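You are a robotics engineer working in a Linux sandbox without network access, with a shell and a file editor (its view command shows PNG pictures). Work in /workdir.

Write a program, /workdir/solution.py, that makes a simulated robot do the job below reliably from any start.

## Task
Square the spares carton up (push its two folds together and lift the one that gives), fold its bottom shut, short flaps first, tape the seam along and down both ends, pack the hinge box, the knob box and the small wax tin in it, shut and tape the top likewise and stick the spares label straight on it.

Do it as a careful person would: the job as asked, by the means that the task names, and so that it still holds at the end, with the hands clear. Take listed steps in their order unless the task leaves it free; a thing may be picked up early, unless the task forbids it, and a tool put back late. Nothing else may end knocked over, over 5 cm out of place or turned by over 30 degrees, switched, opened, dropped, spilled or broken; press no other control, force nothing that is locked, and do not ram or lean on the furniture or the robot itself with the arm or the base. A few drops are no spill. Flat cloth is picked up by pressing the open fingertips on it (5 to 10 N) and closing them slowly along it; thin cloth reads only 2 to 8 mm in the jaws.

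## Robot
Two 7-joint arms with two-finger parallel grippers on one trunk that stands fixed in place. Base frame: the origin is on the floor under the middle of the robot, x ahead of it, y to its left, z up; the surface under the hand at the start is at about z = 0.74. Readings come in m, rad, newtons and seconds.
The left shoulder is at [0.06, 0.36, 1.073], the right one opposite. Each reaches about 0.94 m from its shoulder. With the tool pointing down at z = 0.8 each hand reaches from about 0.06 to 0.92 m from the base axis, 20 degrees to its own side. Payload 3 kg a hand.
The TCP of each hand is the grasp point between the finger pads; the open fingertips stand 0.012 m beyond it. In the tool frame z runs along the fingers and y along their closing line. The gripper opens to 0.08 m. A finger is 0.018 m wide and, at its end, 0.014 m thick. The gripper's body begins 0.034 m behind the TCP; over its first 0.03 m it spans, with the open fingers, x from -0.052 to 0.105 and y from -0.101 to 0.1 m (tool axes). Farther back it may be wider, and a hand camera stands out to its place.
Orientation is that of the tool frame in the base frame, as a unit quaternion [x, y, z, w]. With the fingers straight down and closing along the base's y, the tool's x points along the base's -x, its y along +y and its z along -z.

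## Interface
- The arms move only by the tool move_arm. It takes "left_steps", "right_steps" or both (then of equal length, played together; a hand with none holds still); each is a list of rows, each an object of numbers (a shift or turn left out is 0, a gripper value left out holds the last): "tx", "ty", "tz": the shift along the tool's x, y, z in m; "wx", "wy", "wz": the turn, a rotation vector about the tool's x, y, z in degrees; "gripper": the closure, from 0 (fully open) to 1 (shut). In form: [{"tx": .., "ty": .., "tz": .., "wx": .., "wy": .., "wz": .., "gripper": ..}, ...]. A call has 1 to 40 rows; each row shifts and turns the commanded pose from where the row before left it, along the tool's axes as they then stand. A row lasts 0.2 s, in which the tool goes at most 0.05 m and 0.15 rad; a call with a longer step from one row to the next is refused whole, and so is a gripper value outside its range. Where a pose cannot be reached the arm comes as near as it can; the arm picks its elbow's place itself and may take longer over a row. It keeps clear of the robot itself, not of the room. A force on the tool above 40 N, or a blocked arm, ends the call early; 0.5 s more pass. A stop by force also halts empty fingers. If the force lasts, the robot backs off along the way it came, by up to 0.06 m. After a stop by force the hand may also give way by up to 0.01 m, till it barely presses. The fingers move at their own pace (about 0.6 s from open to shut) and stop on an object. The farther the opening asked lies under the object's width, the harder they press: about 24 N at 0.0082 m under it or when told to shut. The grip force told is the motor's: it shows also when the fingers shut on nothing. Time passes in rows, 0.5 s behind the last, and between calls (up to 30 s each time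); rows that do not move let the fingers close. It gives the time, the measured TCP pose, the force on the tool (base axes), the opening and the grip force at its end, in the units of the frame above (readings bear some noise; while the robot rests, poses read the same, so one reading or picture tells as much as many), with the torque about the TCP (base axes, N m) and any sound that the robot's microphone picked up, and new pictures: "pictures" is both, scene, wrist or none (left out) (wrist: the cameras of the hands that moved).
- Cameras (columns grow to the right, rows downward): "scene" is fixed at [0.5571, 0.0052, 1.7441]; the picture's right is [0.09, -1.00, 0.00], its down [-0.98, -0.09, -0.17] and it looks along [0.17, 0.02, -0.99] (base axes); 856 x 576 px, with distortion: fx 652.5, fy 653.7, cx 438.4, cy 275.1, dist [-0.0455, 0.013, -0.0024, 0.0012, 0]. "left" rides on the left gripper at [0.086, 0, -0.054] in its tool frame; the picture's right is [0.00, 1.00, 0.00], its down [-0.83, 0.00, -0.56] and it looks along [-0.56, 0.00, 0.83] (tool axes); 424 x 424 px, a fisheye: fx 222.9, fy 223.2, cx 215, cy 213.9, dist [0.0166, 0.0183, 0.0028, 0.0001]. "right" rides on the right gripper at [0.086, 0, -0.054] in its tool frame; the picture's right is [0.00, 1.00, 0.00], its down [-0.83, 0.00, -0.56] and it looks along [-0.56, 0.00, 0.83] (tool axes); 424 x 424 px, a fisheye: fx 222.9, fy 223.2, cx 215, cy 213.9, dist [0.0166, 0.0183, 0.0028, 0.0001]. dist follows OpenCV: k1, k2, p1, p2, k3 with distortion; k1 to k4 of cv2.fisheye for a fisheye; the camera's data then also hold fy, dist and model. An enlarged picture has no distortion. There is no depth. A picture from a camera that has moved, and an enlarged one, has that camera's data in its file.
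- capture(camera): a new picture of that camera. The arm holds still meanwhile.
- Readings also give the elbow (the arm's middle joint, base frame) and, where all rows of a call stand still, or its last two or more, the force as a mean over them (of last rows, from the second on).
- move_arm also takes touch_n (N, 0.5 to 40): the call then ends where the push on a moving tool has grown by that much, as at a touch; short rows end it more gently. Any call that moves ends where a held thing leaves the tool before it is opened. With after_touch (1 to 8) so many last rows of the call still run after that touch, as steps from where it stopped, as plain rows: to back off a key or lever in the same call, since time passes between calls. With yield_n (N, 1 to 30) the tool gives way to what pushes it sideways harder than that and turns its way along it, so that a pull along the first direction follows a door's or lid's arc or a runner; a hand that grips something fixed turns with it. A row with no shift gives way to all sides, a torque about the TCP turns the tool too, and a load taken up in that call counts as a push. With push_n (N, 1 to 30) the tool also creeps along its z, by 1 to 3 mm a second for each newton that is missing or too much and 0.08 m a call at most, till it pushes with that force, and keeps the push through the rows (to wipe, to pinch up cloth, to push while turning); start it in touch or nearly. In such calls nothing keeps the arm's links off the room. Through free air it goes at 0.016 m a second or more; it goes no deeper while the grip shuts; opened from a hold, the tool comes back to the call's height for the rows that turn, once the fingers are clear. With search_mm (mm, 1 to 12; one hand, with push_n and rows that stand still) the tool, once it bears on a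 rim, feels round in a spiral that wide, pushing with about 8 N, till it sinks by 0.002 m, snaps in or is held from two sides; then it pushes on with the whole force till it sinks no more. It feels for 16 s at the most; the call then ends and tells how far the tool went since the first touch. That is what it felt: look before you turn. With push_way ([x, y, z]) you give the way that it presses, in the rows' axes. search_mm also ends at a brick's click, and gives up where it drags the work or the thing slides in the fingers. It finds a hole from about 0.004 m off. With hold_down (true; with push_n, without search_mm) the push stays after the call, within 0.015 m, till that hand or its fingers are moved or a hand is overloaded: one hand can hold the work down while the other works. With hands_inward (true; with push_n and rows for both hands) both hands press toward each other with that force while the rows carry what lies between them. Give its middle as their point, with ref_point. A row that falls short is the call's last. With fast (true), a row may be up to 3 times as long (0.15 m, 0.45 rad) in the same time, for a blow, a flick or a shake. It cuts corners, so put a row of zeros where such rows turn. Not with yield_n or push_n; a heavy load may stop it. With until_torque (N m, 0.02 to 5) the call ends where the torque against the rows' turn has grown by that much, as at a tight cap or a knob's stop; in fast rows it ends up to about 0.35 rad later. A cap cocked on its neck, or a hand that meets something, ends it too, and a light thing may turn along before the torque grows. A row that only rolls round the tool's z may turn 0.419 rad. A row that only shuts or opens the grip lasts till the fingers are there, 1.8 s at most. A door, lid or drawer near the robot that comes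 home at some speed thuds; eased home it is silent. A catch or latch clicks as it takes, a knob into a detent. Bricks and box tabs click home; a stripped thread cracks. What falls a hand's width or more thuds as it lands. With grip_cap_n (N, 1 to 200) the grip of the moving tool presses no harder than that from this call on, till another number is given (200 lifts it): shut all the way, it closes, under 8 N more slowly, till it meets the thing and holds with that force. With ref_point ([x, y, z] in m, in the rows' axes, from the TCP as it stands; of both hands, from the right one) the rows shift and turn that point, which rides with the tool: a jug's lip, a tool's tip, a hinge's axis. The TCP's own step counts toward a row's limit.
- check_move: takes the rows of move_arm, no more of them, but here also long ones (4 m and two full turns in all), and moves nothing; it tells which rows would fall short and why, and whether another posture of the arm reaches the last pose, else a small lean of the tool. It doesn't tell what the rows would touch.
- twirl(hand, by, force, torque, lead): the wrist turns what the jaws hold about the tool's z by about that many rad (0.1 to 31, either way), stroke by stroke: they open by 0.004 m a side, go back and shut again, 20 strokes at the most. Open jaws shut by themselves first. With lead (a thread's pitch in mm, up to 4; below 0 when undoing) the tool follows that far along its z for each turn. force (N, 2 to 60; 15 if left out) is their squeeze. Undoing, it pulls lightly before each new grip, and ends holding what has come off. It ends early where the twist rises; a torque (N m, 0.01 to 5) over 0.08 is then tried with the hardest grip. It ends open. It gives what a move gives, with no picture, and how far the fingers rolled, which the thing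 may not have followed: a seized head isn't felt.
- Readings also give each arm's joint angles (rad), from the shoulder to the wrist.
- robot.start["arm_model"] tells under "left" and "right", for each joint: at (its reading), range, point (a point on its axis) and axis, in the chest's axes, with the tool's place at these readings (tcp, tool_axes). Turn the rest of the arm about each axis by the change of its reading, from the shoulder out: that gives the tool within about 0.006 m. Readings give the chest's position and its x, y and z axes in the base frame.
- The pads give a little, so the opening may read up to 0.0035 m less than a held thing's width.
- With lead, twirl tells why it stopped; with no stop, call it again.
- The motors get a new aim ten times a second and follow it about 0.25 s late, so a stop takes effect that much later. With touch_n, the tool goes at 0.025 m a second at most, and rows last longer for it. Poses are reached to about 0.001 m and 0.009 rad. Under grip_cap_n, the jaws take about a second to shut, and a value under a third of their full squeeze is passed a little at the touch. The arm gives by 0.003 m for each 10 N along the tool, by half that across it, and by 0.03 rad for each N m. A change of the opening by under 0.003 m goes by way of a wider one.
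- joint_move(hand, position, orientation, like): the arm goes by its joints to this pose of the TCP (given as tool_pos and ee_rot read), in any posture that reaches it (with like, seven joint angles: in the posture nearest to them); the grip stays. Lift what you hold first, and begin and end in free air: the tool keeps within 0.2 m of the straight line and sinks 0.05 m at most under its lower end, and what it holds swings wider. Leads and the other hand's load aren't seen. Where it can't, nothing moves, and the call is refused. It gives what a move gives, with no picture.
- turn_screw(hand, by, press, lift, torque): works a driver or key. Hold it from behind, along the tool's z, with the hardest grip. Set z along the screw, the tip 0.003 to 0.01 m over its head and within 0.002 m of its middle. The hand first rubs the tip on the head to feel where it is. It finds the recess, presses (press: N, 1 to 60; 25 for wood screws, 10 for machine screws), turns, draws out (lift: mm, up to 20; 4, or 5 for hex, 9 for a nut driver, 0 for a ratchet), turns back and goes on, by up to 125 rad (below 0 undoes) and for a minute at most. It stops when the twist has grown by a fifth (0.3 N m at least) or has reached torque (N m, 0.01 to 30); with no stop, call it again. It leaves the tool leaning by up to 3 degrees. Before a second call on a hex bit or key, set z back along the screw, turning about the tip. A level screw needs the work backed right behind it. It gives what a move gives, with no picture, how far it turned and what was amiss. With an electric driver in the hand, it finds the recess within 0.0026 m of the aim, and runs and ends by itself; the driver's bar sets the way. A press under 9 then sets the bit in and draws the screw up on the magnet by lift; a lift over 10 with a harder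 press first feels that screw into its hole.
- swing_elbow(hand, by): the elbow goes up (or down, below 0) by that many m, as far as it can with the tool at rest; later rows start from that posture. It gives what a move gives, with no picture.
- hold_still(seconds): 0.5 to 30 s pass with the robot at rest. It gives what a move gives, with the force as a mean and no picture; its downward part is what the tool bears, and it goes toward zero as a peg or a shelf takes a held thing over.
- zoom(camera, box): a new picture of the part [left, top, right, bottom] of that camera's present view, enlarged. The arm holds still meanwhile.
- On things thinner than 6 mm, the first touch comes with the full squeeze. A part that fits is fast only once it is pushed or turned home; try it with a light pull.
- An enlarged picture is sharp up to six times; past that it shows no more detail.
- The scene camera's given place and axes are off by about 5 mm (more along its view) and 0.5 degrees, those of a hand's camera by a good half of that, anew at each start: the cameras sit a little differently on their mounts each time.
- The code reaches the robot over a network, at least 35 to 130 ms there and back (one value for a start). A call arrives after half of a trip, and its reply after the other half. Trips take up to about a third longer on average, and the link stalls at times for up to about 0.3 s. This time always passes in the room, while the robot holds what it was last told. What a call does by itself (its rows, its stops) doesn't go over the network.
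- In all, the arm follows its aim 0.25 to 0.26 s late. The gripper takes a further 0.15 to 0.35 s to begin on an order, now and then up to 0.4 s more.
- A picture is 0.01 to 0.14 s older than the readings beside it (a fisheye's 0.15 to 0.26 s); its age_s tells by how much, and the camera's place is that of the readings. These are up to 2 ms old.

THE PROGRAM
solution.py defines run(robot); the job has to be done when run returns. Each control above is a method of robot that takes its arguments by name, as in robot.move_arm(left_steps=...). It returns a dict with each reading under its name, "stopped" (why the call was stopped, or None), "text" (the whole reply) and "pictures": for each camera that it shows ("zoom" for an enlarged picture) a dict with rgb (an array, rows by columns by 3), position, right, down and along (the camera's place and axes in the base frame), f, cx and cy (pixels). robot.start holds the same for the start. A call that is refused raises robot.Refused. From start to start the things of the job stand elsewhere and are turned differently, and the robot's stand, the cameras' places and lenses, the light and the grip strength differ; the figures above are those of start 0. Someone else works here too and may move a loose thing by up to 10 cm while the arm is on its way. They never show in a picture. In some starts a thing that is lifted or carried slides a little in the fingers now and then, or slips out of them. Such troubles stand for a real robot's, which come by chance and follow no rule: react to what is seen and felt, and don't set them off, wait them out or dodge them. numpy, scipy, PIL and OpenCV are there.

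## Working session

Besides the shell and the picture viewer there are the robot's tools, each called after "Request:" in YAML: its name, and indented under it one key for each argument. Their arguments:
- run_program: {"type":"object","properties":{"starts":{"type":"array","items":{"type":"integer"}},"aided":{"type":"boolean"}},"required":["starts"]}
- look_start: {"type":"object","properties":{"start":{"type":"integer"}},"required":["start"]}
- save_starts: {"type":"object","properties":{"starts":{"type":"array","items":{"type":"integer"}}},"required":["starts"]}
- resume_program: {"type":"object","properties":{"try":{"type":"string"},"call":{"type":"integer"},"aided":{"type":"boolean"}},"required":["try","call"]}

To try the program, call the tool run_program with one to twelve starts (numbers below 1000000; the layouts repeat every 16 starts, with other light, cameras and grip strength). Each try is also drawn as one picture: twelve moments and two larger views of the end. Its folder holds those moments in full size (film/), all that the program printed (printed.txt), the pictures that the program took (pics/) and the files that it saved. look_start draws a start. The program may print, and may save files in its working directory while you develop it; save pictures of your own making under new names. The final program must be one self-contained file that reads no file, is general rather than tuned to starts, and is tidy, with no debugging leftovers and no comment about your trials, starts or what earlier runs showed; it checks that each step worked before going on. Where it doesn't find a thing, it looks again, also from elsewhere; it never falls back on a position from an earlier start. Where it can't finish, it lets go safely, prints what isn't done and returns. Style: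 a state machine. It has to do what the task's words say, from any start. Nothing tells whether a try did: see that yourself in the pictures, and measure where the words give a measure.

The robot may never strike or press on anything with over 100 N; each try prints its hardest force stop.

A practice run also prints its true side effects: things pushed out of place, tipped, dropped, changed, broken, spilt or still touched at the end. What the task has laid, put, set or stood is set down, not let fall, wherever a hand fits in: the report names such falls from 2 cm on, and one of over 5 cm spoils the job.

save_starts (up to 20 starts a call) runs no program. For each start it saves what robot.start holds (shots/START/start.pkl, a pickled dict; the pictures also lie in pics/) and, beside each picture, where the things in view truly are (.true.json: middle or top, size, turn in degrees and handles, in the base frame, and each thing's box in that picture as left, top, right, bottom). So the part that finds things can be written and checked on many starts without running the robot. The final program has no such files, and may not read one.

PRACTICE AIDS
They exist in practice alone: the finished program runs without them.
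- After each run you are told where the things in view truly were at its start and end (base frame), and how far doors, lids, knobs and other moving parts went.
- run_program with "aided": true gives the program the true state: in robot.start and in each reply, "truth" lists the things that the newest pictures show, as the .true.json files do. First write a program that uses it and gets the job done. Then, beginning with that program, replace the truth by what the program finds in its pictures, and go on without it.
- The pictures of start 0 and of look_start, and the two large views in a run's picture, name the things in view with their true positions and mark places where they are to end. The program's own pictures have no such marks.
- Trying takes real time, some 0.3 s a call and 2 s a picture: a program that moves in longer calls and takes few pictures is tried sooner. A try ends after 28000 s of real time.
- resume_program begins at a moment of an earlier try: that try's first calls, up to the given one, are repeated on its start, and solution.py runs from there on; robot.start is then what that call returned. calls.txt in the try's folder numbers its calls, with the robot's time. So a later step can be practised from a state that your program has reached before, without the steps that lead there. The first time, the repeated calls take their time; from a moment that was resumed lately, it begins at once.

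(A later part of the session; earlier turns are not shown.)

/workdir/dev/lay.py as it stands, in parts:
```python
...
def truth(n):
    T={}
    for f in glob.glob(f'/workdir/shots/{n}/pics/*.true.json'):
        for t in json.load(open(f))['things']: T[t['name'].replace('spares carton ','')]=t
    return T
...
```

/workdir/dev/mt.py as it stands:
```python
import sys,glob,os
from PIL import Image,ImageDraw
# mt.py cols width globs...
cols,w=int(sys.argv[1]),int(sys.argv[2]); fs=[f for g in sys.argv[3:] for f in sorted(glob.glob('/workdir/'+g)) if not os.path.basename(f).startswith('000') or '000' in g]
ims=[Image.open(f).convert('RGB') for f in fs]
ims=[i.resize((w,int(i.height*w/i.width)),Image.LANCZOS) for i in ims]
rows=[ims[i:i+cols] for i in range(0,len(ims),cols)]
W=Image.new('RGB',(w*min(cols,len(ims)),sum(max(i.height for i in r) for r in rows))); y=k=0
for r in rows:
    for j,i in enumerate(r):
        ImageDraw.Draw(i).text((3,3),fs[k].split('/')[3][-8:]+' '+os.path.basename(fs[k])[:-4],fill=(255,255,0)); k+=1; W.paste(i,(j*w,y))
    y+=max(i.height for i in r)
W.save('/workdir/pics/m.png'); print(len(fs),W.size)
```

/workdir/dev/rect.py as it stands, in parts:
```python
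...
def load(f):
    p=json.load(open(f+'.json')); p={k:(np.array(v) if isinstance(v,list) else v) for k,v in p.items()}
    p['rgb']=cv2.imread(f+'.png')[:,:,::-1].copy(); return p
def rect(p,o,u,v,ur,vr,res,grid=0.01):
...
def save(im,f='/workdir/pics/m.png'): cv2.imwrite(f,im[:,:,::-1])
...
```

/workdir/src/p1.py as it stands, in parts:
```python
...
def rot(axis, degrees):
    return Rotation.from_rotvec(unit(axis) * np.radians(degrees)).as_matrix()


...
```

Request:
run_program:
  starts: [0,18,37,54,77,111]
  aided: true

```text
start 0: the program ran to its end; ended at 21 s after 10 calls; force stops 0; side effects: none; picture: runs/028_start0/film.png
truly, at the start (base frame, m): hinge box middle [0.613, 0.335, 0.755], turned 121.0 degrees; spares carton inside top [0.677, 0.153, 0.823], turned -107.0 degrees; knob box middle [0.754, 0.341, 0.758], turned 162.0 degrees; small wax tin middle [0.837, -0.102, 0.757], turned 72.0 degrees; spares label middle [0.828, -0.288, 0.815], turned -80.0 degrees; red tape gun middle [0.639, -0.333, 0.769], turned 92.0 degrees; spares carton left bottom flap middle [0.645, 0.195, 0.748], turned to 0.0 degrees (shut 90.0, open 0.0); spares carton back bottom flap middle [0.586, 0.014, 0.751], turned to 0.0 degrees (shut 90.0, open 0.0); spares carton front bottom flap middle [0.632, 0.167, 0.742], turned to 0.0 degrees (shut 90.0, open 0.0); spares carton back wall middle [0.674, -0.013, 0.751], turned to 178.0 degrees (shut 90.0, open 0.0); spares carton left wall middle [0.728, 0.169, 0.748], turned to 2.0 degrees (shut 90.0, open 0.0); spares carton back top flap middle [0.761, -0.039, 0.751], turned to 0.0 degrees (shut 90.0, open 0.0); spares carton left top flap middle [0.812, 0.144, 0.748], turned to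 0.0 degrees (shut 90.0, open 0.0); label feeder middle [0.854, -0.284, 0.777], turned -80.0 degrees; spares carton front top flap middle [0.807, 0.114, 0.742], turned to 0.0 degrees (shut 90.0, open 0.0)
truly, at the end (base frame, m): spares carton middle [0.72, 0.141, 0.742], turned -107.0 degrees; hinge box middle [0.613, 0.335, 0.755], turned 121.0 degrees; spares carton inside top [0.677, 0.153, 0.823], turned -107.0 degrees; knob box middle [0.754, 0.341, 0.758], turned 162.0 degrees; small wax tin middle [0.837, -0.102, 0.757], turned 72.0 degrees; spares label middle [0.828, -0.288, 0.815], turned -80.0 degrees; label feeder middle [0.854, -0.284, 0.777], turned -80.0 degrees; red tape gun middle [0.639, -0.333, 0.769], turned 92.0 degrees; spares carton left bottom flap middle [0.645, 0.195, 0.748], turned to 0.0 degrees (shut 90.0, open 0.0); spares carton front bottom flap middle [0.632, 0.167, 0.742], turned to 0.0 degrees (shut 90.0, open 0.0); spares carton left wall middle [0.728, 0.169, 0.748], turned to 2.0 degrees (shut 90.0, open 0.0); spares carton right top flap middle [0.749, -0.066, 0.745], turned to -0.0 degrees (shut 90.0, open 0.0); spares carton back top flap middle [0.761, -0.039, 0.751], turned to 0.0 degrees (shut 90.0, open 0.0); spares carton right wall middle [0.665, -0.042, 0.745], turned to 2.0 degrees (shut 90.0, open 0.0); spares carton back wall middle [0.674, -0.013, 0.751], turned to 178.0 degrees (shut 90.0, open 0.0); spares carton left top flap middle [0.812, 0.144, 0.748], turned to 0.0 degrees (shut 90.0, open 0.0)
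truly, parts that move: spares carton left bottom flap turns from 90 (shut) to 0 (open) degrees: 0 at the start, 0 to 0 on the way, 0 at the end; spares carton back bottom flap turns from 90 (shut) to 0 (open) degrees: 0 at the start, 0 to 0 on the way, 0 at the end; spares carton front bottom flap turns from 90 (shut) to 0 (open) degrees: 0 at the start, 0 to 0 on the way, 0 at the end; spares carton back wall turns from 90 (shut) to 0 (open) degrees: 178 at the start, 178 to 178 on the way, 178 at the end; spares carton left wall turns from 90 (shut) to 0 (open) degrees: 2 at the start, 2 to 2 on the way, 2 at the end; spares carton back top flap turns from 90 (shut) to 0 (open) degrees: 0 at the start, 0 to 0 on the way, 0 at the end; spares carton left top flap turns from 90 (shut) to 0 (open) degrees: 0 at the start, 0 to 0 on the way, 0 at the end; spares carton front top flap turns from 90 (shut) to 0 (open) degrees: 0 at the start, 0 to 0 on the way, 0 at the end
2.8 [[0.1, -0.1, 0.1, 2.1, -0.0, 0.9, 0.2], [0.2, -0.1, -0.0, 2.1, -0.0, 0.9, 0.2]]
6.7 [[0.1, 0.3, 0.0, 1.6, 0.1, 1.3, 1.3], [0.3, 0.4, 0.0, 1.4, 0.1, 1.3, 1.5]]
12.3 [[0.1, -0.1, 0.1, 2.2, 0.5, 0.9, -1.2], [0.2, -0.0, 0.2, 2.1, 0.4, 0.7, -0.9]]
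16.1 [[0.1, 0.7, -0.1, 1.6, 0.1, 0.9, -0.3], [0.0, 0.4, 0.0, 2.0, -0.0, 0.7, -1.6]]
20.7 [[-0.3, 0.1, 0.2, 2.4, 0.7, 0.6, -1.7], [0.4, 0.5, -0.3, 1.8, 0.2, 0.4, -0.0]]

start 18: the program ran to its end; ended at 22 s after 10 calls; force stops 0; side effects: none; picture: runs/028_start18/film.png
truly, at the start (base frame, m): hinge box middle [0.819, 0.532, 0.755], turned 165.0 degrees; spares carton inside top [0.593, 0.238, 0.823], turned -79.0 degrees; knob box middle [0.64, 0.465, 0.758], turned 95.0 degrees; small wax tin middle [0.909, 0.137, 0.757], turned 179.0 degrees; spares label middle [0.787, -0.238, 0.815], turned -95.0 degrees; spares carton back bottom flap middle [0.576, 0.072, 0.751], turned to 0.0 degrees (shut 90.0, open 0.0); spares carton left bottom flap middle [0.545, 0.26, 0.748], turned to 0.0 degrees (shut 90.0, open 0.0); spares carton back wall middle [0.666, 0.089, 0.751], turned to 178.0 degrees (shut 90.0, open 0.0); spares carton front bottom flap middle [0.547, 0.229, 0.742], turned to 0.0 degrees (shut 90.0, open 0.0); spares carton left wall middle [0.631, 0.276, 0.748], turned to 2.0 degrees (shut 90.0, open 0.0); spares carton back top flap middle [0.756, 0.106, 0.751], turned to 0.0 degrees (shut 90.0, open 0.0); spares carton left top flap middle [0.717, 0.292, 0.748], turned to 0.0 degrees (shut 90.0, open 0.0); red tape gun middle [0.65, -0.315, 0.769], turned 94.0 degrees; spares carton front top flap middle [0.726, 0.263, 0.742], turned to 0.0 degrees (shut 90.0, open 0.0)
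truly, at the end (base frame, m): spares carton middle [0.637, 0.246, 0.742], turned -79.0 degrees; hinge box middle [0.819, 0.532, 0.755], turned 165.0 degrees; spares carton inside top [0.593, 0.238, 0.823], turned -79.0 degrees; knob box middle [0.64, 0.465, 0.758], turned 95.0 degrees; small wax tin middle [0.909, 0.137, 0.757], turned 179.0 degrees; spares label middle [0.787, -0.238, 0.815], turned -95.0 degrees; label feeder middle [0.813, -0.24, 0.777], turned -95.0 degrees; red tape gun middle [0.65, -0.315, 0.769], turned 94.0 degrees; spares carton left top flap middle [0.717, 0.292, 0.748], turned to 0.0 degrees (shut 90.0, open 0.0); spares carton front top flap middle [0.726, 0.263, 0.742], turned to 0.0 degrees (shut 90.0, open 0.0); spares carton right wall middle [0.672, 0.059, 0.745], turned to 2.0 degrees (shut 90.0, open 0.0); spares carton right top flap middle [0.758, 0.076, 0.745], turned to -0.0 degrees (shut 90.0, open 0.0); spares carton left wall middle [0.631, 0.276, 0.748], turned to 2.0 degrees (shut 90.0, open 0.0); spares carton right bottom flap middle [0.586, 0.043, 0.745], turned to -0.0 degrees (shut 90.0, open 0.0); spares carton back wall middle [0.666, 0.089, 0.751], turned to 178.0 degrees (shut 90.0, open 0.0); spares carton back top flap middle [0.756, 0.106, 0.751], turned to 0.0 degrees (shut 90.0, open 0.0)
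truly, parts that move: spares carton back bottom flap turns from 90 (shut) to 0 (open) degrees: 0 at the start, 0 to 0 on the way, 0 at the end; spares carton left bottom flap turns from 90 (shut) to 0 (open) degrees: 0 at the start, 0 to 0 on the way, 0 at the end; spares carton back wall turns from 90 (shut) to 0 (open) degrees: 178 at the start, 178 to 178 on the way, 178 at the end; spares carton front bottom flap turns from 90 (shut) to 0 (open) degrees: 0 at the start, 0 to 0 on the way, 0 at the end; spares carton left wall turns from 90 (shut) to 0 (open) degrees: 2 at the start, 2 to 2 on the way, 2 at the end; spares carton back top flap turns from 90 (shut) to 0 (open) degrees: 0 at the start, 0 to 0 on the way, 0 at the end; spares carton left top flap turns from 90 (shut) to 0 (open) degrees: 0 at the start, 0 to 0 on the way, 0 at the end; spares carton front top flap turns from 90 (shut) to 0 (open) degrees: 0 at the start, 0 to 0 on the way, 0 at the end
3.4 [[-0.1, -0.1, 0.3, 2.1, -0.0, 0.9, 0.2], [0.3, -0.1, -0.1, 2.1, -0.1, 0.9, 0.2]]
7.4 [[-0.2, 0.2, 0.2, 1.8, 0.1, 1.2, 1.1], [0.5, 0.4, -0.0, 1.5, 0.2, 1.3, 1.6]]
13.0 [[-0.0, -0.3, 0.0, 2.3, 0.5, 0.9, -1.4], [0.4, 0.0, 0.2, 2.0, 0.3, 0.7, -0.6]]
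17.2 [[-0.1, 0.4, -0.0, 2.1, 0.0, 0.7, -1.7], [0.1, 0.4, -0.1, 2.0, 0.0, 0.7, -1.6]]
21.8 [[-0.4, 0.8, 0.1, 1.3, 0.4, 1.1, -1.6], [0.5, 0.4, -0.4, 1.9, 0.2, 0.4, 0.1]]

start 37: the program ran to its end; ended at 20 s after 10 calls; force stops 0; side effects: none; picture: runs/028_start37/film.png
truly, at the start (base frame, m): spares carton middle [0.691, 0.095, 0.742], turned -83.0 degrees; hinge box middle [0.897, 0.145, 0.755], turned -113.0 degrees; spares carton inside top [0.647, 0.089, 0.823], turned -83.0 degrees; knob box middle [0.699, 0.306, 0.758], turned 179.0 degrees; small wax tin middle [0.914, 0.37, 0.757], turned 154.0 degrees; spares label middle [0.84, -0.263, 0.815], turned -113.0 degrees; spares carton back bottom flap middle [0.62, -0.076, 0.751], turned to 0.0 degrees (shut 90.0, open 0.0); spares carton back wall middle [0.711, -0.064, 0.751], turned to 178.0 degrees (shut 90.0, open 0.0); spares carton left bottom flap middle [0.601, 0.113, 0.748], turned to 0.0 degrees (shut 90.0, open 0.0); red tape gun middle [0.65, -0.374, 0.769], turned 78.0 degrees; spares carton back top flap middle [0.802, -0.053, 0.751], turned to 0.0 degrees (shut 90.0, open 0.0); spares carton front bottom flap middle [0.6, 0.083, 0.742], turned to 0.0 degrees (shut 90.0, open 0.0); label feeder middle [0.864, -0.273, 0.777], turned -113.0 degrees; spares carton left wall middle [0.687, 0.124, 0.748], turned to 2.0 degrees (shut 90.0, open 0.0); spares carton left top flap middle [0.774, 0.135, 0.748], turned to 0.0 degrees (shut 90.0, open 0.0); spares carton front top flap middle [0.782, 0.106, 0.742], turned to 0.0 degrees (shut 90.0, open 0.0)
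truly, at the end (base frame, m): spares carton middle [0.691, 0.095, 0.742], turned -83.0 degrees; hinge box middle [0.897, 0.145, 0.755], turned -113.0 degrees; spares carton inside top [0.647, 0.089, 0.823], turned -83.0 degrees; knob box middle [0.699, 0.306, 0.758], turned 179.0 degrees; small wax tin middle [0.914, 0.37, 0.757], turned 154.0 degrees; spares label middle [0.84, -0.263, 0.815], turned -113.0 degrees; label feeder middle [0.864, -0.273, 0.777], turned -113.0 degrees; spares carton left top flap middle [0.774, 0.135, 0.748], turned to 0.0 degrees (shut 90.0, open 0.0); spares carton front top flap middle [0.782, 0.106, 0.742], turned to 0.0 degrees (shut 90.0, open 0.0); carton leaflet middle [1.087, 0.076, 0.873], turned -82.0 degrees; red tape gun middle [0.65, -0.374, 0.769], turned 78.0 degrees; spares carton left wall middle [0.687, 0.124, 0.748], turned to 2.0 degrees (shut 90.0, open 0.0); spares carton right top flap middle [0.801, -0.083, 0.745], turned to -0.0 degrees (shut 90.0, open 0.0); spares carton right wall middle [0.715, -0.094, 0.745], turned to 2.0 degrees (shut 90.0, open 0.0); spares carton back top flap middle [0.802, -0.053, 0.751], turned to 0.0 degrees (shut 90.0, open 0.0); spares carton back wall middle [0.711, -0.064, 0.751], turned to 178.0 degrees (shut 90.0, open 0.0)
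truly, parts that move: spares carton back bottom flap turns from 90 (shut) to 0 (open) degrees: 0 at the start, 0 to 0 on the way, 0 at the end; spares carton back wall turns from 90 (shut) to 0 (open) degrees: 178 at the start, 178 to 178 on the way, 178 at the end; spares carton left bottom flap turns from 90 (shut) to 0 (open) degrees: 0 at the start, 0 to 0 on the way, 0 at the end; spares carton back top flap turns from 90 (shut) to 0 (open) degrees: 0 at the start, 0 to 0 on the way, 0 at the end; spares carton front bottom flap turns from 90 (shut) to 0 (open) degrees: 0 at the start, 0 to 0 on the way, 0 at the end; spares carton left wall turns from 90 (shut) to 0 (open) degrees: 2 at the start, 2 to 2 on the way, 2 at the end; spares carton left top flap turns from 90 (shut) to 0 (open) degrees: 0 at the start, 0 to 0 on the way, 0 at the end; spares carton front top flap turns from 90 (shut) to 0 (open) degrees: 0 at the start, 0 to 0 on the way, 0 at the end
3.0 [[0.1, -0.1, 0.1, 2.1, -0.0, 0.9, 0.2], [0.2, -0.1, 0.0, 2.1, -0.0, 0.9, 0.2]]
6.9 [[0.1, 0.4, 0.1, 1.5, 0.1, 1.3, 1.4], [0.2, 0.4, 0.0, 1.5, 0.1, 1.3, 1.4]]
12.4 [[0.1, -0.1, 0.2, 2.1, 0.5, 0.8, -1.1], [0.2, -0.1, 0.2, 2.1, 0.5, 0.8, -1.0]]
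16.2 [[0.1, 0.5, -0.0, 1.9, 0.0, 0.8, 0.1], [0.0, 0.4, -0.0, 2.0, 0.0, 0.7, -1.4]]
20.3 [[-0.1, 1.0, 0.4, 1.1, 0.1, 0.9, -1.0], [0.4, 0.6, -0.3, 1.7, 0.2, 0.5, 0.1]]

start 54: the program ran to its end; ended at 21 s after 10 calls; force stops 0; side effects: none; picture: runs/028_start54/film.png
truly, at the start (base frame, m): hinge box middle [0.748, 0.357, 0.755], turned 94.0 degrees; spares carton inside top [0.681, 0.062, 0.823], turned -103.0 degrees; knob box middle [0.737, 0.23, 0.758], turned -12.0 degrees; small wax tin middle [0.896, 0.216, 0.757], turned 48.0 degrees; spares label middle [0.913, -0.335, 0.815], turned -75.0 degrees; spares carton back bottom flap middle [0.598, -0.083, 0.751], turned to 0.0 degrees (shut 90.0, open 0.0); spares carton back wall middle [0.687, -0.104, 0.751], turned to 178.0 degrees (shut 90.0, open 0.0); spares carton back top flap middle [0.776, -0.125, 0.751], turned to 0.0 degrees (shut 90.0, open 0.0); spares carton front bottom flap middle [0.636, 0.073, 0.742], turned to 0.0 degrees (shut 90.0, open 0.0); spares carton left bottom flap middle [0.646, 0.101, 0.748], turned to 0.0 degrees (shut 90.0, open 0.0); red tape gun middle [0.748, -0.384, 0.769], turned 82.0 degrees; spares carton left wall middle [0.731, 0.081, 0.748], turned to 2.0 degrees (shut 90.0, open 0.0)
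truly, at the end (base frame, m): hinge box middle [0.748, 0.357, 0.755], turned 94.0 degrees; spares carton inside top [0.681, 0.062, 0.823], turned -103.0 degrees; knob box middle [0.737, 0.23, 0.758], turned -12.0 degrees; small wax tin middle [0.896, 0.216, 0.757], turned 48.0 degrees; spares label middle [0.913, -0.335, 0.815], turned -75.0 degrees; label feeder middle [0.938, -0.328, 0.777], turned -75.0 degrees; red tape gun middle [0.748, -0.384, 0.769], turned 82.0 degrees; spares carton right top flap middle [0.765, -0.154, 0.745], turned to -0.0 degrees (shut 90.0, open 0.0); spares carton back top flap middle [0.776, -0.125, 0.751], turned to 0.0 degrees (shut 90.0, open 0.0); spares carton left bottom flap middle [0.646, 0.101, 0.748], turned to 0.0 degrees (shut 90.0, open 0.0); spares carton back wall middle [0.687, -0.104, 0.751], turned to 178.0 degrees (shut 90.0, open 0.0); spares carton left wall middle [0.731, 0.081, 0.748], turned to 2.0 degrees (shut 90.0, open 0.0); spares carton front bottom flap middle [0.636, 0.073, 0.742], turned to 0.0 degrees (shut 90.0, open 0.0); spares carton left top flap middle [0.816, 0.06, 0.748], turned to 0.0 degrees (shut 90.0, open 0.0); spares carton front top flap middle [0.813, 0.03, 0.742], turned to 0.0 degrees (shut 90.0, open 0.0); spares carton back bottom flap middle [0.598, -0.083, 0.751], turned to 0.0 degrees (shut 90.0, open 0.0)
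truly, parts that move: spares carton back bottom flap turns from 90 (shut) to 0 (open) degrees: 0 at the start, 0 to 0 on the way, 0 at the end; spares carton back wall turns from 90 (shut) to 0 (open) degrees: 178 at the start, 178 to 178 on the way, 178 at the end; spares carton back top flap turns from 90 (shut) to 0 (open) degrees: 0 at the start, 0 to 0 on the way, 0 at the end; spares carton front bottom flap turns from 90 (shut) to 0 (open) degrees: 0 at the start, 0 to 0 on the way, 0 at the end; spares carton left bottom flap turns from 90 (shut) to 0 (open) degrees: 0 at the start, 0 to 0 on the way, 0 at the end; spares carton left wall turns from 90 (shut) to 0 (open) degrees: 2 at the start, 2 to 2 on the way, 2 at the end; spares carton left top flap turns from 90 (shut) to 0 (open) degrees: 0 at the start, 0 to 0 on the way, 0 at the end; spares carton front top flap turns from 90 (shut) to 0 (open) degrees: 0 at the start, 0 to 0 on the way, 0 at the end
3.0 [[0.1, -0.1, 0.1, 2.1, -0.0, 0.9, 0.2], [0.2, -0.1, -0.0, 2.1, -0.1, 0.9, 0.2]]
7.0 [[0.2, 0.4, 0.1, 1.4, 0.1, 1.3, 1.4], [0.2, 0.4, -0.1, 1.5, 0.2, 1.3, 1.3]]
12.7 [[0.1, -0.0, 0.3, 2.1, 0.5, 0.8, -1.0], [0.2, -0.1, 0.1, 2.1, 0.5, 0.8, -1.1]]
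16.6 [[0.2, 0.6, 0.0, 1.6, -0.0, 0.9, -0.0], [0.0, 0.7, -0.1, 1.5, 0.1, 0.9, -1.5]]
21.0 [[-0.5, 0.5, 0.4, 1.9, 0.4, 0.7, -1.5], [0.3, 0.8, -0.3, 1.3, 0.3, 0.6, -0.1]]

start 77: the program ran to its end; ended at 22 s after 10 calls; force stops 0; side effects: none; picture: runs/028_start77/film.png
truly, at the start (base frame, m): spares carton middle [0.715, 0.018, 0.742], turned -80.0 degrees; hinge box middle [0.905, 0.263, 0.755], turned 88.0 degrees; spares carton inside top [0.671, 0.01, 0.823], turned -80.0 degrees; knob box middle [0.677, 0.206, 0.758], turned 35.0 degrees; small wax tin middle [0.604, 0.35, 0.757], turned -154.0 degrees; spares label middle [0.812, -0.402, 0.815], turned -99.0 degrees; spares carton back bottom flap middle [0.654, -0.155, 0.751], turned to 0.0 degrees (shut 90.0, open 0.0); spares carton right bottom flap middle [0.663, -0.184, 0.745], turned to -0.0 degrees (shut 90.0, open 0.0); spares carton front bottom flap middle [0.625, 0.002, 0.742], turned to 0.0 degrees (shut 90.0, open 0.0); spares carton back wall middle [0.743, -0.139, 0.751], turned to 178.0 degrees (shut 90.0, open 0.0); spares carton left bottom flap middle [0.623, 0.032, 0.748], turned to 0.0 degrees (shut 90.0, open 0.0); spares carton right wall middle [0.749, -0.169, 0.745], turned to 2.0 degrees (shut 90.0, open 0.0); spares carton left wall middle [0.709, 0.048, 0.748], turned to 2.0 degrees (shut 90.0, open 0.0); spares carton back top flap middle [0.833, -0.122, 0.751], turned to 0.0 degrees (shut 90.0, open 0.0); spares carton right top flap middle [0.835, -0.153, 0.745], turned to -0.0 degrees (shut 90.0, open 0.0)
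truly, at the end (base frame, m): spares carton middle [0.715, 0.018, 0.742], turned -80.0 degrees; hinge box middle [0.905, 0.263, 0.755], turned 88.0 degrees; spares carton inside top [0.671, 0.01, 0.823], turned -80.0 degrees; knob box middle [0.677, 0.206, 0.758], turned 35.0 degrees; spares label middle [0.812, -0.402, 0.815], turned -99.0 degrees; label feeder middle [0.838, -0.406, 0.777], turned -99.0 degrees; red tape gun middle [0.663, -0.483, 0.769], turned 89.0 degrees; spares carton left top flap middle [0.795, 0.064, 0.748], turned to 0.0 degrees (shut 90.0, open 0.0); spares carton right wall middle [0.749, -0.169, 0.745], turned to 2.0 degrees (shut 90.0, open 0.0); spares carton right bottom flap middle [0.663, -0.184, 0.745], turned to -0.0 degrees (shut 90.0, open 0.0); spares carton right top flap middle [0.835, -0.153, 0.745], turned to -0.0 degrees (shut 90.0, open 0.0); spares carton back wall middle [0.743, -0.139, 0.751], turned to 178.0 degrees (shut 90.0, open 0.0); spares carton front top flap middle [0.805, 0.035, 0.742], turned to 0.0 degrees (shut 90.0, open 0.0); spares carton back bottom flap middle [0.654, -0.155, 0.751], turned to 0.0 degrees (shut 90.0, open 0.0); spares carton back top flap middle [0.833, -0.122, 0.751], turned to 0.0 degrees (shut 90.0, open 0.0); spares carton left wall middle [0.709, 0.048, 0.748], turned to 2.0 degrees (shut 90.0, open 0.0)
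truly, parts that move: spares carton back bottom flap turns from 90 (shut) to 0 (open) degrees: 0 at the start, 0 to 0 on the way, 0 at the end; spares carton right bottom flap turns from 90 (shut) to 0 (open) degrees: -0 at the start, -0 to -0 on the way, -0 at the end; spares carton front bottom flap turns from 90 (shut) to 0 (open) degrees: 0 at the start, 0 to 0 on the way, 0 at the end; spares carton back wall turns from 90 (shut) to 0 (open) degrees: 178 at the start, 178 to 178 on the way, 178 at the end; spares carton left bottom flap turns from 90 (shut) to 0 (open) degrees: 0 at the start, 0 to 0 on the way, 0 at the end; spares carton right wall turns from 90 (shut) to 0 (open) degrees: 2 at the start, 2 to 2 on the way, 2 at the end; spares carton left wall turns from 90 (shut) to 0 (open) degrees: 2 at the start, 2 to 2 on the way, 2 at the end; spares carton back top flap turns from 90 (shut) to 0 (open) degrees: 0 at the start, 0 to 0 on the way, 0 at the end
3.3 [[0.1, -0.1, 0.1, 2.1, -0.0, 0.9, 0.2], [0.2, -0.1, -0.0, 2.1, -0.0, 0.9, 0.2]]
7.5 [[0.2, 0.6, 0.1, 1.2, 0.1, 1.4, 1.5], [0.2, 0.5, -0.1, 1.4, 0.2, 1.3, 1.3]]
13.2 [[-0.0, 0.1, 0.4, 2.0, 0.4, 0.8, -0.9], [0.1, -0.0, 0.1, 2.0, 0.5, 0.9, -1.1]]
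17.6 [[-0.1, 0.5, 0.3, 1.9, -0.2, 0.8, -2.1], [-0.1, 0.5, -0.1, 1.9, 0.1, 0.8, -1.8]]
22.3 [[-0.1, 0.9, 0.2, 1.1, 0.3, 1.0, -1.2], [0.2, 0.5, -0.3, 1.9, 0.3, 0.4, -0.3]]

start 111: the program ran to its end; ended at 22 s after 10 calls; force stops 0; side effects: none; picture: runs/028_start111/film.png
truly, at the start (base frame, m): hinge box middle [0.73, 0.247, 0.755], turned 7.0 degrees; spares carton inside top [0.64, -0.056, 0.823], turned -108.0 degrees; knob box middle [0.79, 0.15, 0.758], turned -137.0 degrees; small wax tin middle [0.868, 0.044, 0.757], turned 0.0 degrees; spares label middle [0.875, -0.364, 0.815], turned -91.0 degrees; spares carton back bottom flap middle [0.546, -0.194, 0.751], turned to 0.0 degrees (shut 90.0, open 0.0); spares carton right bottom flap middle [0.541, -0.224, 0.745], turned to -0.0 degrees (shut 90.0, open 0.0); spares carton left bottom flap middle [0.608, -0.014, 0.748], turned to 0.0 degrees (shut 90.0, open 0.0); spares carton back wall middle [0.633, -0.222, 0.751], turned to 178.0 degrees (shut 90.0, open 0.0); spares carton front bottom flap middle [0.595, -0.042, 0.742], turned to 0.0 degrees (shut 90.0, open 0.0); spares carton right wall middle [0.624, -0.251, 0.745], turned to 2.0 degrees (shut 90.0, open 0.0); spares carton left wall middle [0.692, -0.041, 0.748], turned to 2.0 degrees (shut 90.0, open 0.0); spares carton back top flap middle [0.72, -0.25, 0.751], turned to 0.0 degrees (shut 90.0, open 0.0); spares carton right top flap middle [0.707, -0.277, 0.745], turned to -0.0 degrees (shut 90.0, open 0.0); spares carton front top flap middle [0.769, -0.098, 0.742], turned to 0.0 degrees (shut 90.0, open 0.0); spares carton left top flap middle [0.775, -0.068, 0.748], turned to 0.0 degrees (shut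 90.0, open 0.0)
truly, at the end (base frame, m): spares carton middle [0.682, -0.07, 0.742], turned -108.0 degrees; hinge box middle [0.73, 0.247, 0.755], turned 7.0 degrees; spares carton inside top [0.64, -0.056, 0.823], turned -108.0 degrees; knob box middle [0.79, 0.15, 0.758], turned -137.0 degrees; small wax tin middle [0.868, 0.044, 0.757], turned 0.0 degrees; spares label middle [0.875, -0.364, 0.815], turned -91.0 degrees; label feeder middle [0.901, -0.365, 0.777], turned -91.0 degrees; red tape gun middle [0.728, -0.516, 0.769], turned 100.0 degrees; spares carton back top flap middle [0.72, -0.25, 0.751], turned to 0.0 degrees (shut 90.0, open 0.0); spares carton right top flap middle [0.707, -0.277, 0.745], turned to -0.0 degrees (shut 90.0, open 0.0); spares carton right wall middle [0.624, -0.251, 0.745], turned to 2.0 degrees (shut 90.0, open 0.0); spares carton back wall middle [0.633, -0.222, 0.751], turned to 178.0 degrees (shut 90.0, open 0.0); spares carton front top flap middle [0.769, -0.098, 0.742], turned to 0.0 degrees (shut 90.0, open 0.0); spares carton left bottom flap middle [0.608, -0.014, 0.748], turned to 0.0 degrees (shut 90.0, open 0.0); spares carton left top flap middle [0.775, -0.068, 0.748], turned to 0.0 degrees (shut 90.0, open 0.0); spares carton left wall middle [0.692, -0.041, 0.748], turned to 2.0 degrees (shut 90.0, open 0.0)
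truly, parts that move: spares carton back bottom flap turns from 90 (shut) to 0 (open) degrees: 0 at the start, 0 to 0 on the way, 0 at the end; spares carton right bottom flap turns from 90 (shut) to 0 (open) degrees: -0 at the start, -0 to -0 on the way, -0 at the end; spares carton left bottom flap turns from 90 (shut) to 0 (open) degrees: 0 at the start, 0 to 0 on the way, 0 at the end; spares carton back wall turns from 90 (shut) to 0 (open) degrees: 178 at the start, 178 to 178 on the way, 178 at the end; spares carton front bottom flap turns from 90 (shut) to 0 (open) degrees: 0 at the start, 0 to 0 on the way, 0 at the end; spares carton right wall turns from 90 (shut) to 0 (open) degrees: 2 at the start, 2 to 2 on the way, 2 at the end; spares carton left wall turns from 90 (shut) to 0 (open) degrees: 2 at the start, 2 to 2 on the way, 2 at the end; spares carton back top flap turns from 90 (shut) to 0 (open) degrees: 0 at the start, 0 to 0 on the way, 0 at the end
3.0 [[0.2, -0.1, -0.0, 2.1, -0.1, 0.9, 0.2], [0.1, -0.1, 0.1, 2.1, -0.0, 0.9, 0.2]]
7.0 [[0.4, 0.4, 0.1, 1.5, 0.1, 1.3, 1.6], [0.0, 0.2, -0.0, 1.7, 0.1, 1.2, 1.2]]
12.6 [[0.3, 0.0, 0.3, 2.1, 0.3, 0.7, -0.7], [0.2, -0.3, -0.1, 2.3, 0.5, 0.9, -1.3]]
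16.8 [[0.2, 0.9, 0.2, 1.2, -0.2, 1.1, -2.0], [-0.0, 0.7, -0.2, 1.6, 0.2, 0.9, -2.1]]
21.7 [[-0.1, 0.4, 0.2, 2.0, 0.5, 0.6, -1.4], [0.4, 0.7, -0.5, 1.5, 0.5, 0.6, -0.3]]
```

```bash
cd /workdir; ls runs/028_start54 runs/028_start54/pics | tr '\n' ' '; python3 dev/mt.py 5 330 'runs/028_start54/pics/0[01][1-9]*_left.png' 'runs/028_start54/pics/010_left.png' 'runs/028_start111/pics/0*_right.png'
```

```text
runs/028_start54: calls.txt film film.png pics printed.txt solution.py truth.json  runs/028_start54/pics: 000_left.json 000_left.png 000_right.json 000_right.png 000_scene.json 000_scene.png 002_left.json 002_left.png 002_right.json 002_right.png 005_left.json 005_left.png 005_right.json 005_right.png 008_left.json 008_left.png 008_right.json 008_right.png 010_left.json 010_left.png 010_right.json 010_right.png 013_left.json 013_left.png 013_right.json 013_right.png 10 (1650, 660)
```

View /workdir/pics/m.png

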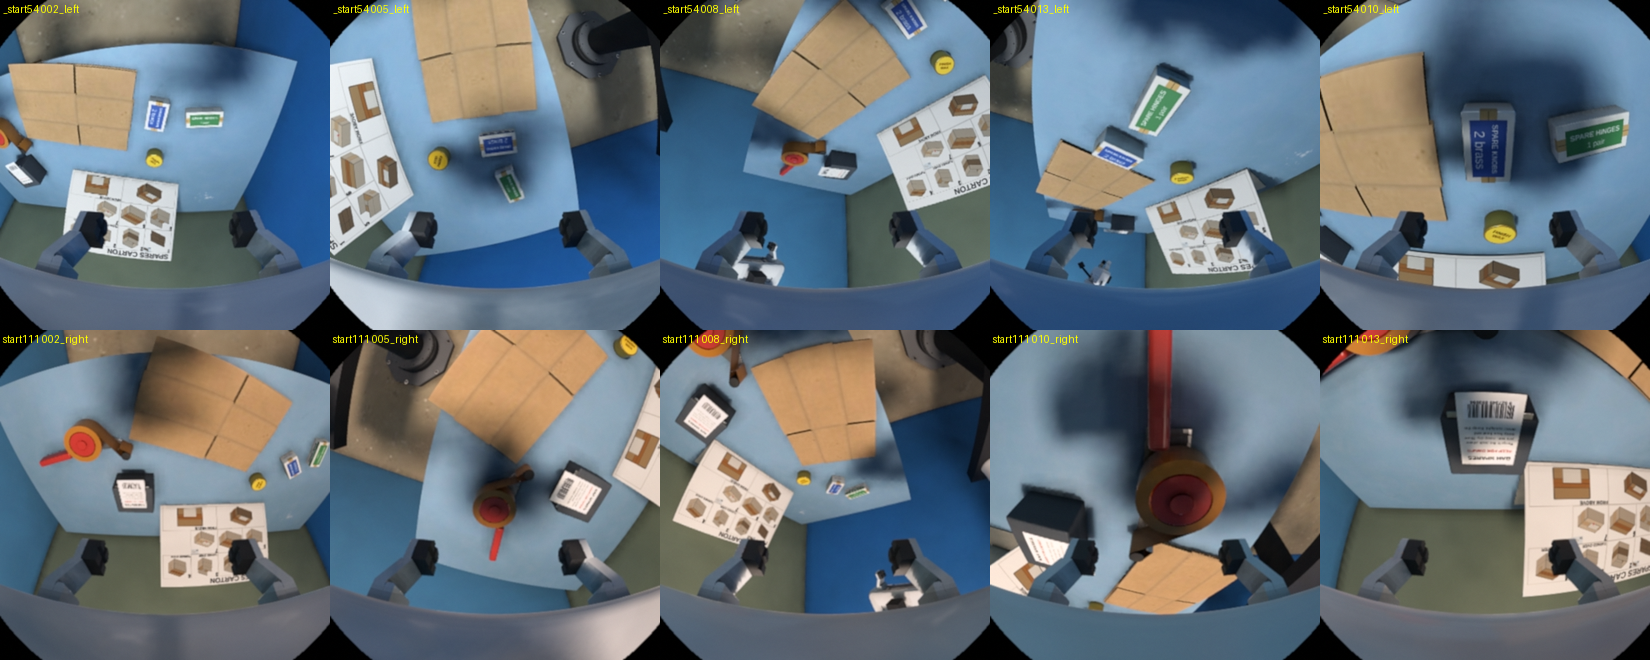

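```bash
cd /workdir/dev; cat > m1.py <<'E'
from rect import *
R='/workdir/runs/028_start'
def one(n,pic,name,z,ur,vr,res):
    T=json.load(open(f'{R}{n}/truth.json'))[name]; c=np.array(T['centre']); c[2]=z; M=rot(Z,T['yaw'])
    return rect(load(f'{R}{n}/pics/{pic}'),c,M[:,0],M[:,1],ur,vr,res)
a=one(54,'010_left','knob box',.776,(-.07,.07),(-.045,.045),.00025)
b=one(54,'013_left','hinge box',.77,(-.07,.07),(-.045,.045),.00025)
c=one(111,'013_right','spares label',.815,(-.07,.07),(-.09,.09),.0005)
d=one(111,'010_right','red tape gun',.798,(-.175,.175),(-.09,.09),.0005)
e=one(111,'010_right','red tape gun',.78,(-.175,.175),(-.09,.09),.0005)
top=np.hstack([a[:360,:560],b[:360,:560],c[:360,:280]]); bot=np.hstack([d[:360,:700],e[:360,:700]])
save(np.vstack([top,bot]))
E
python3 m1.py
```

```text
(no output)
```

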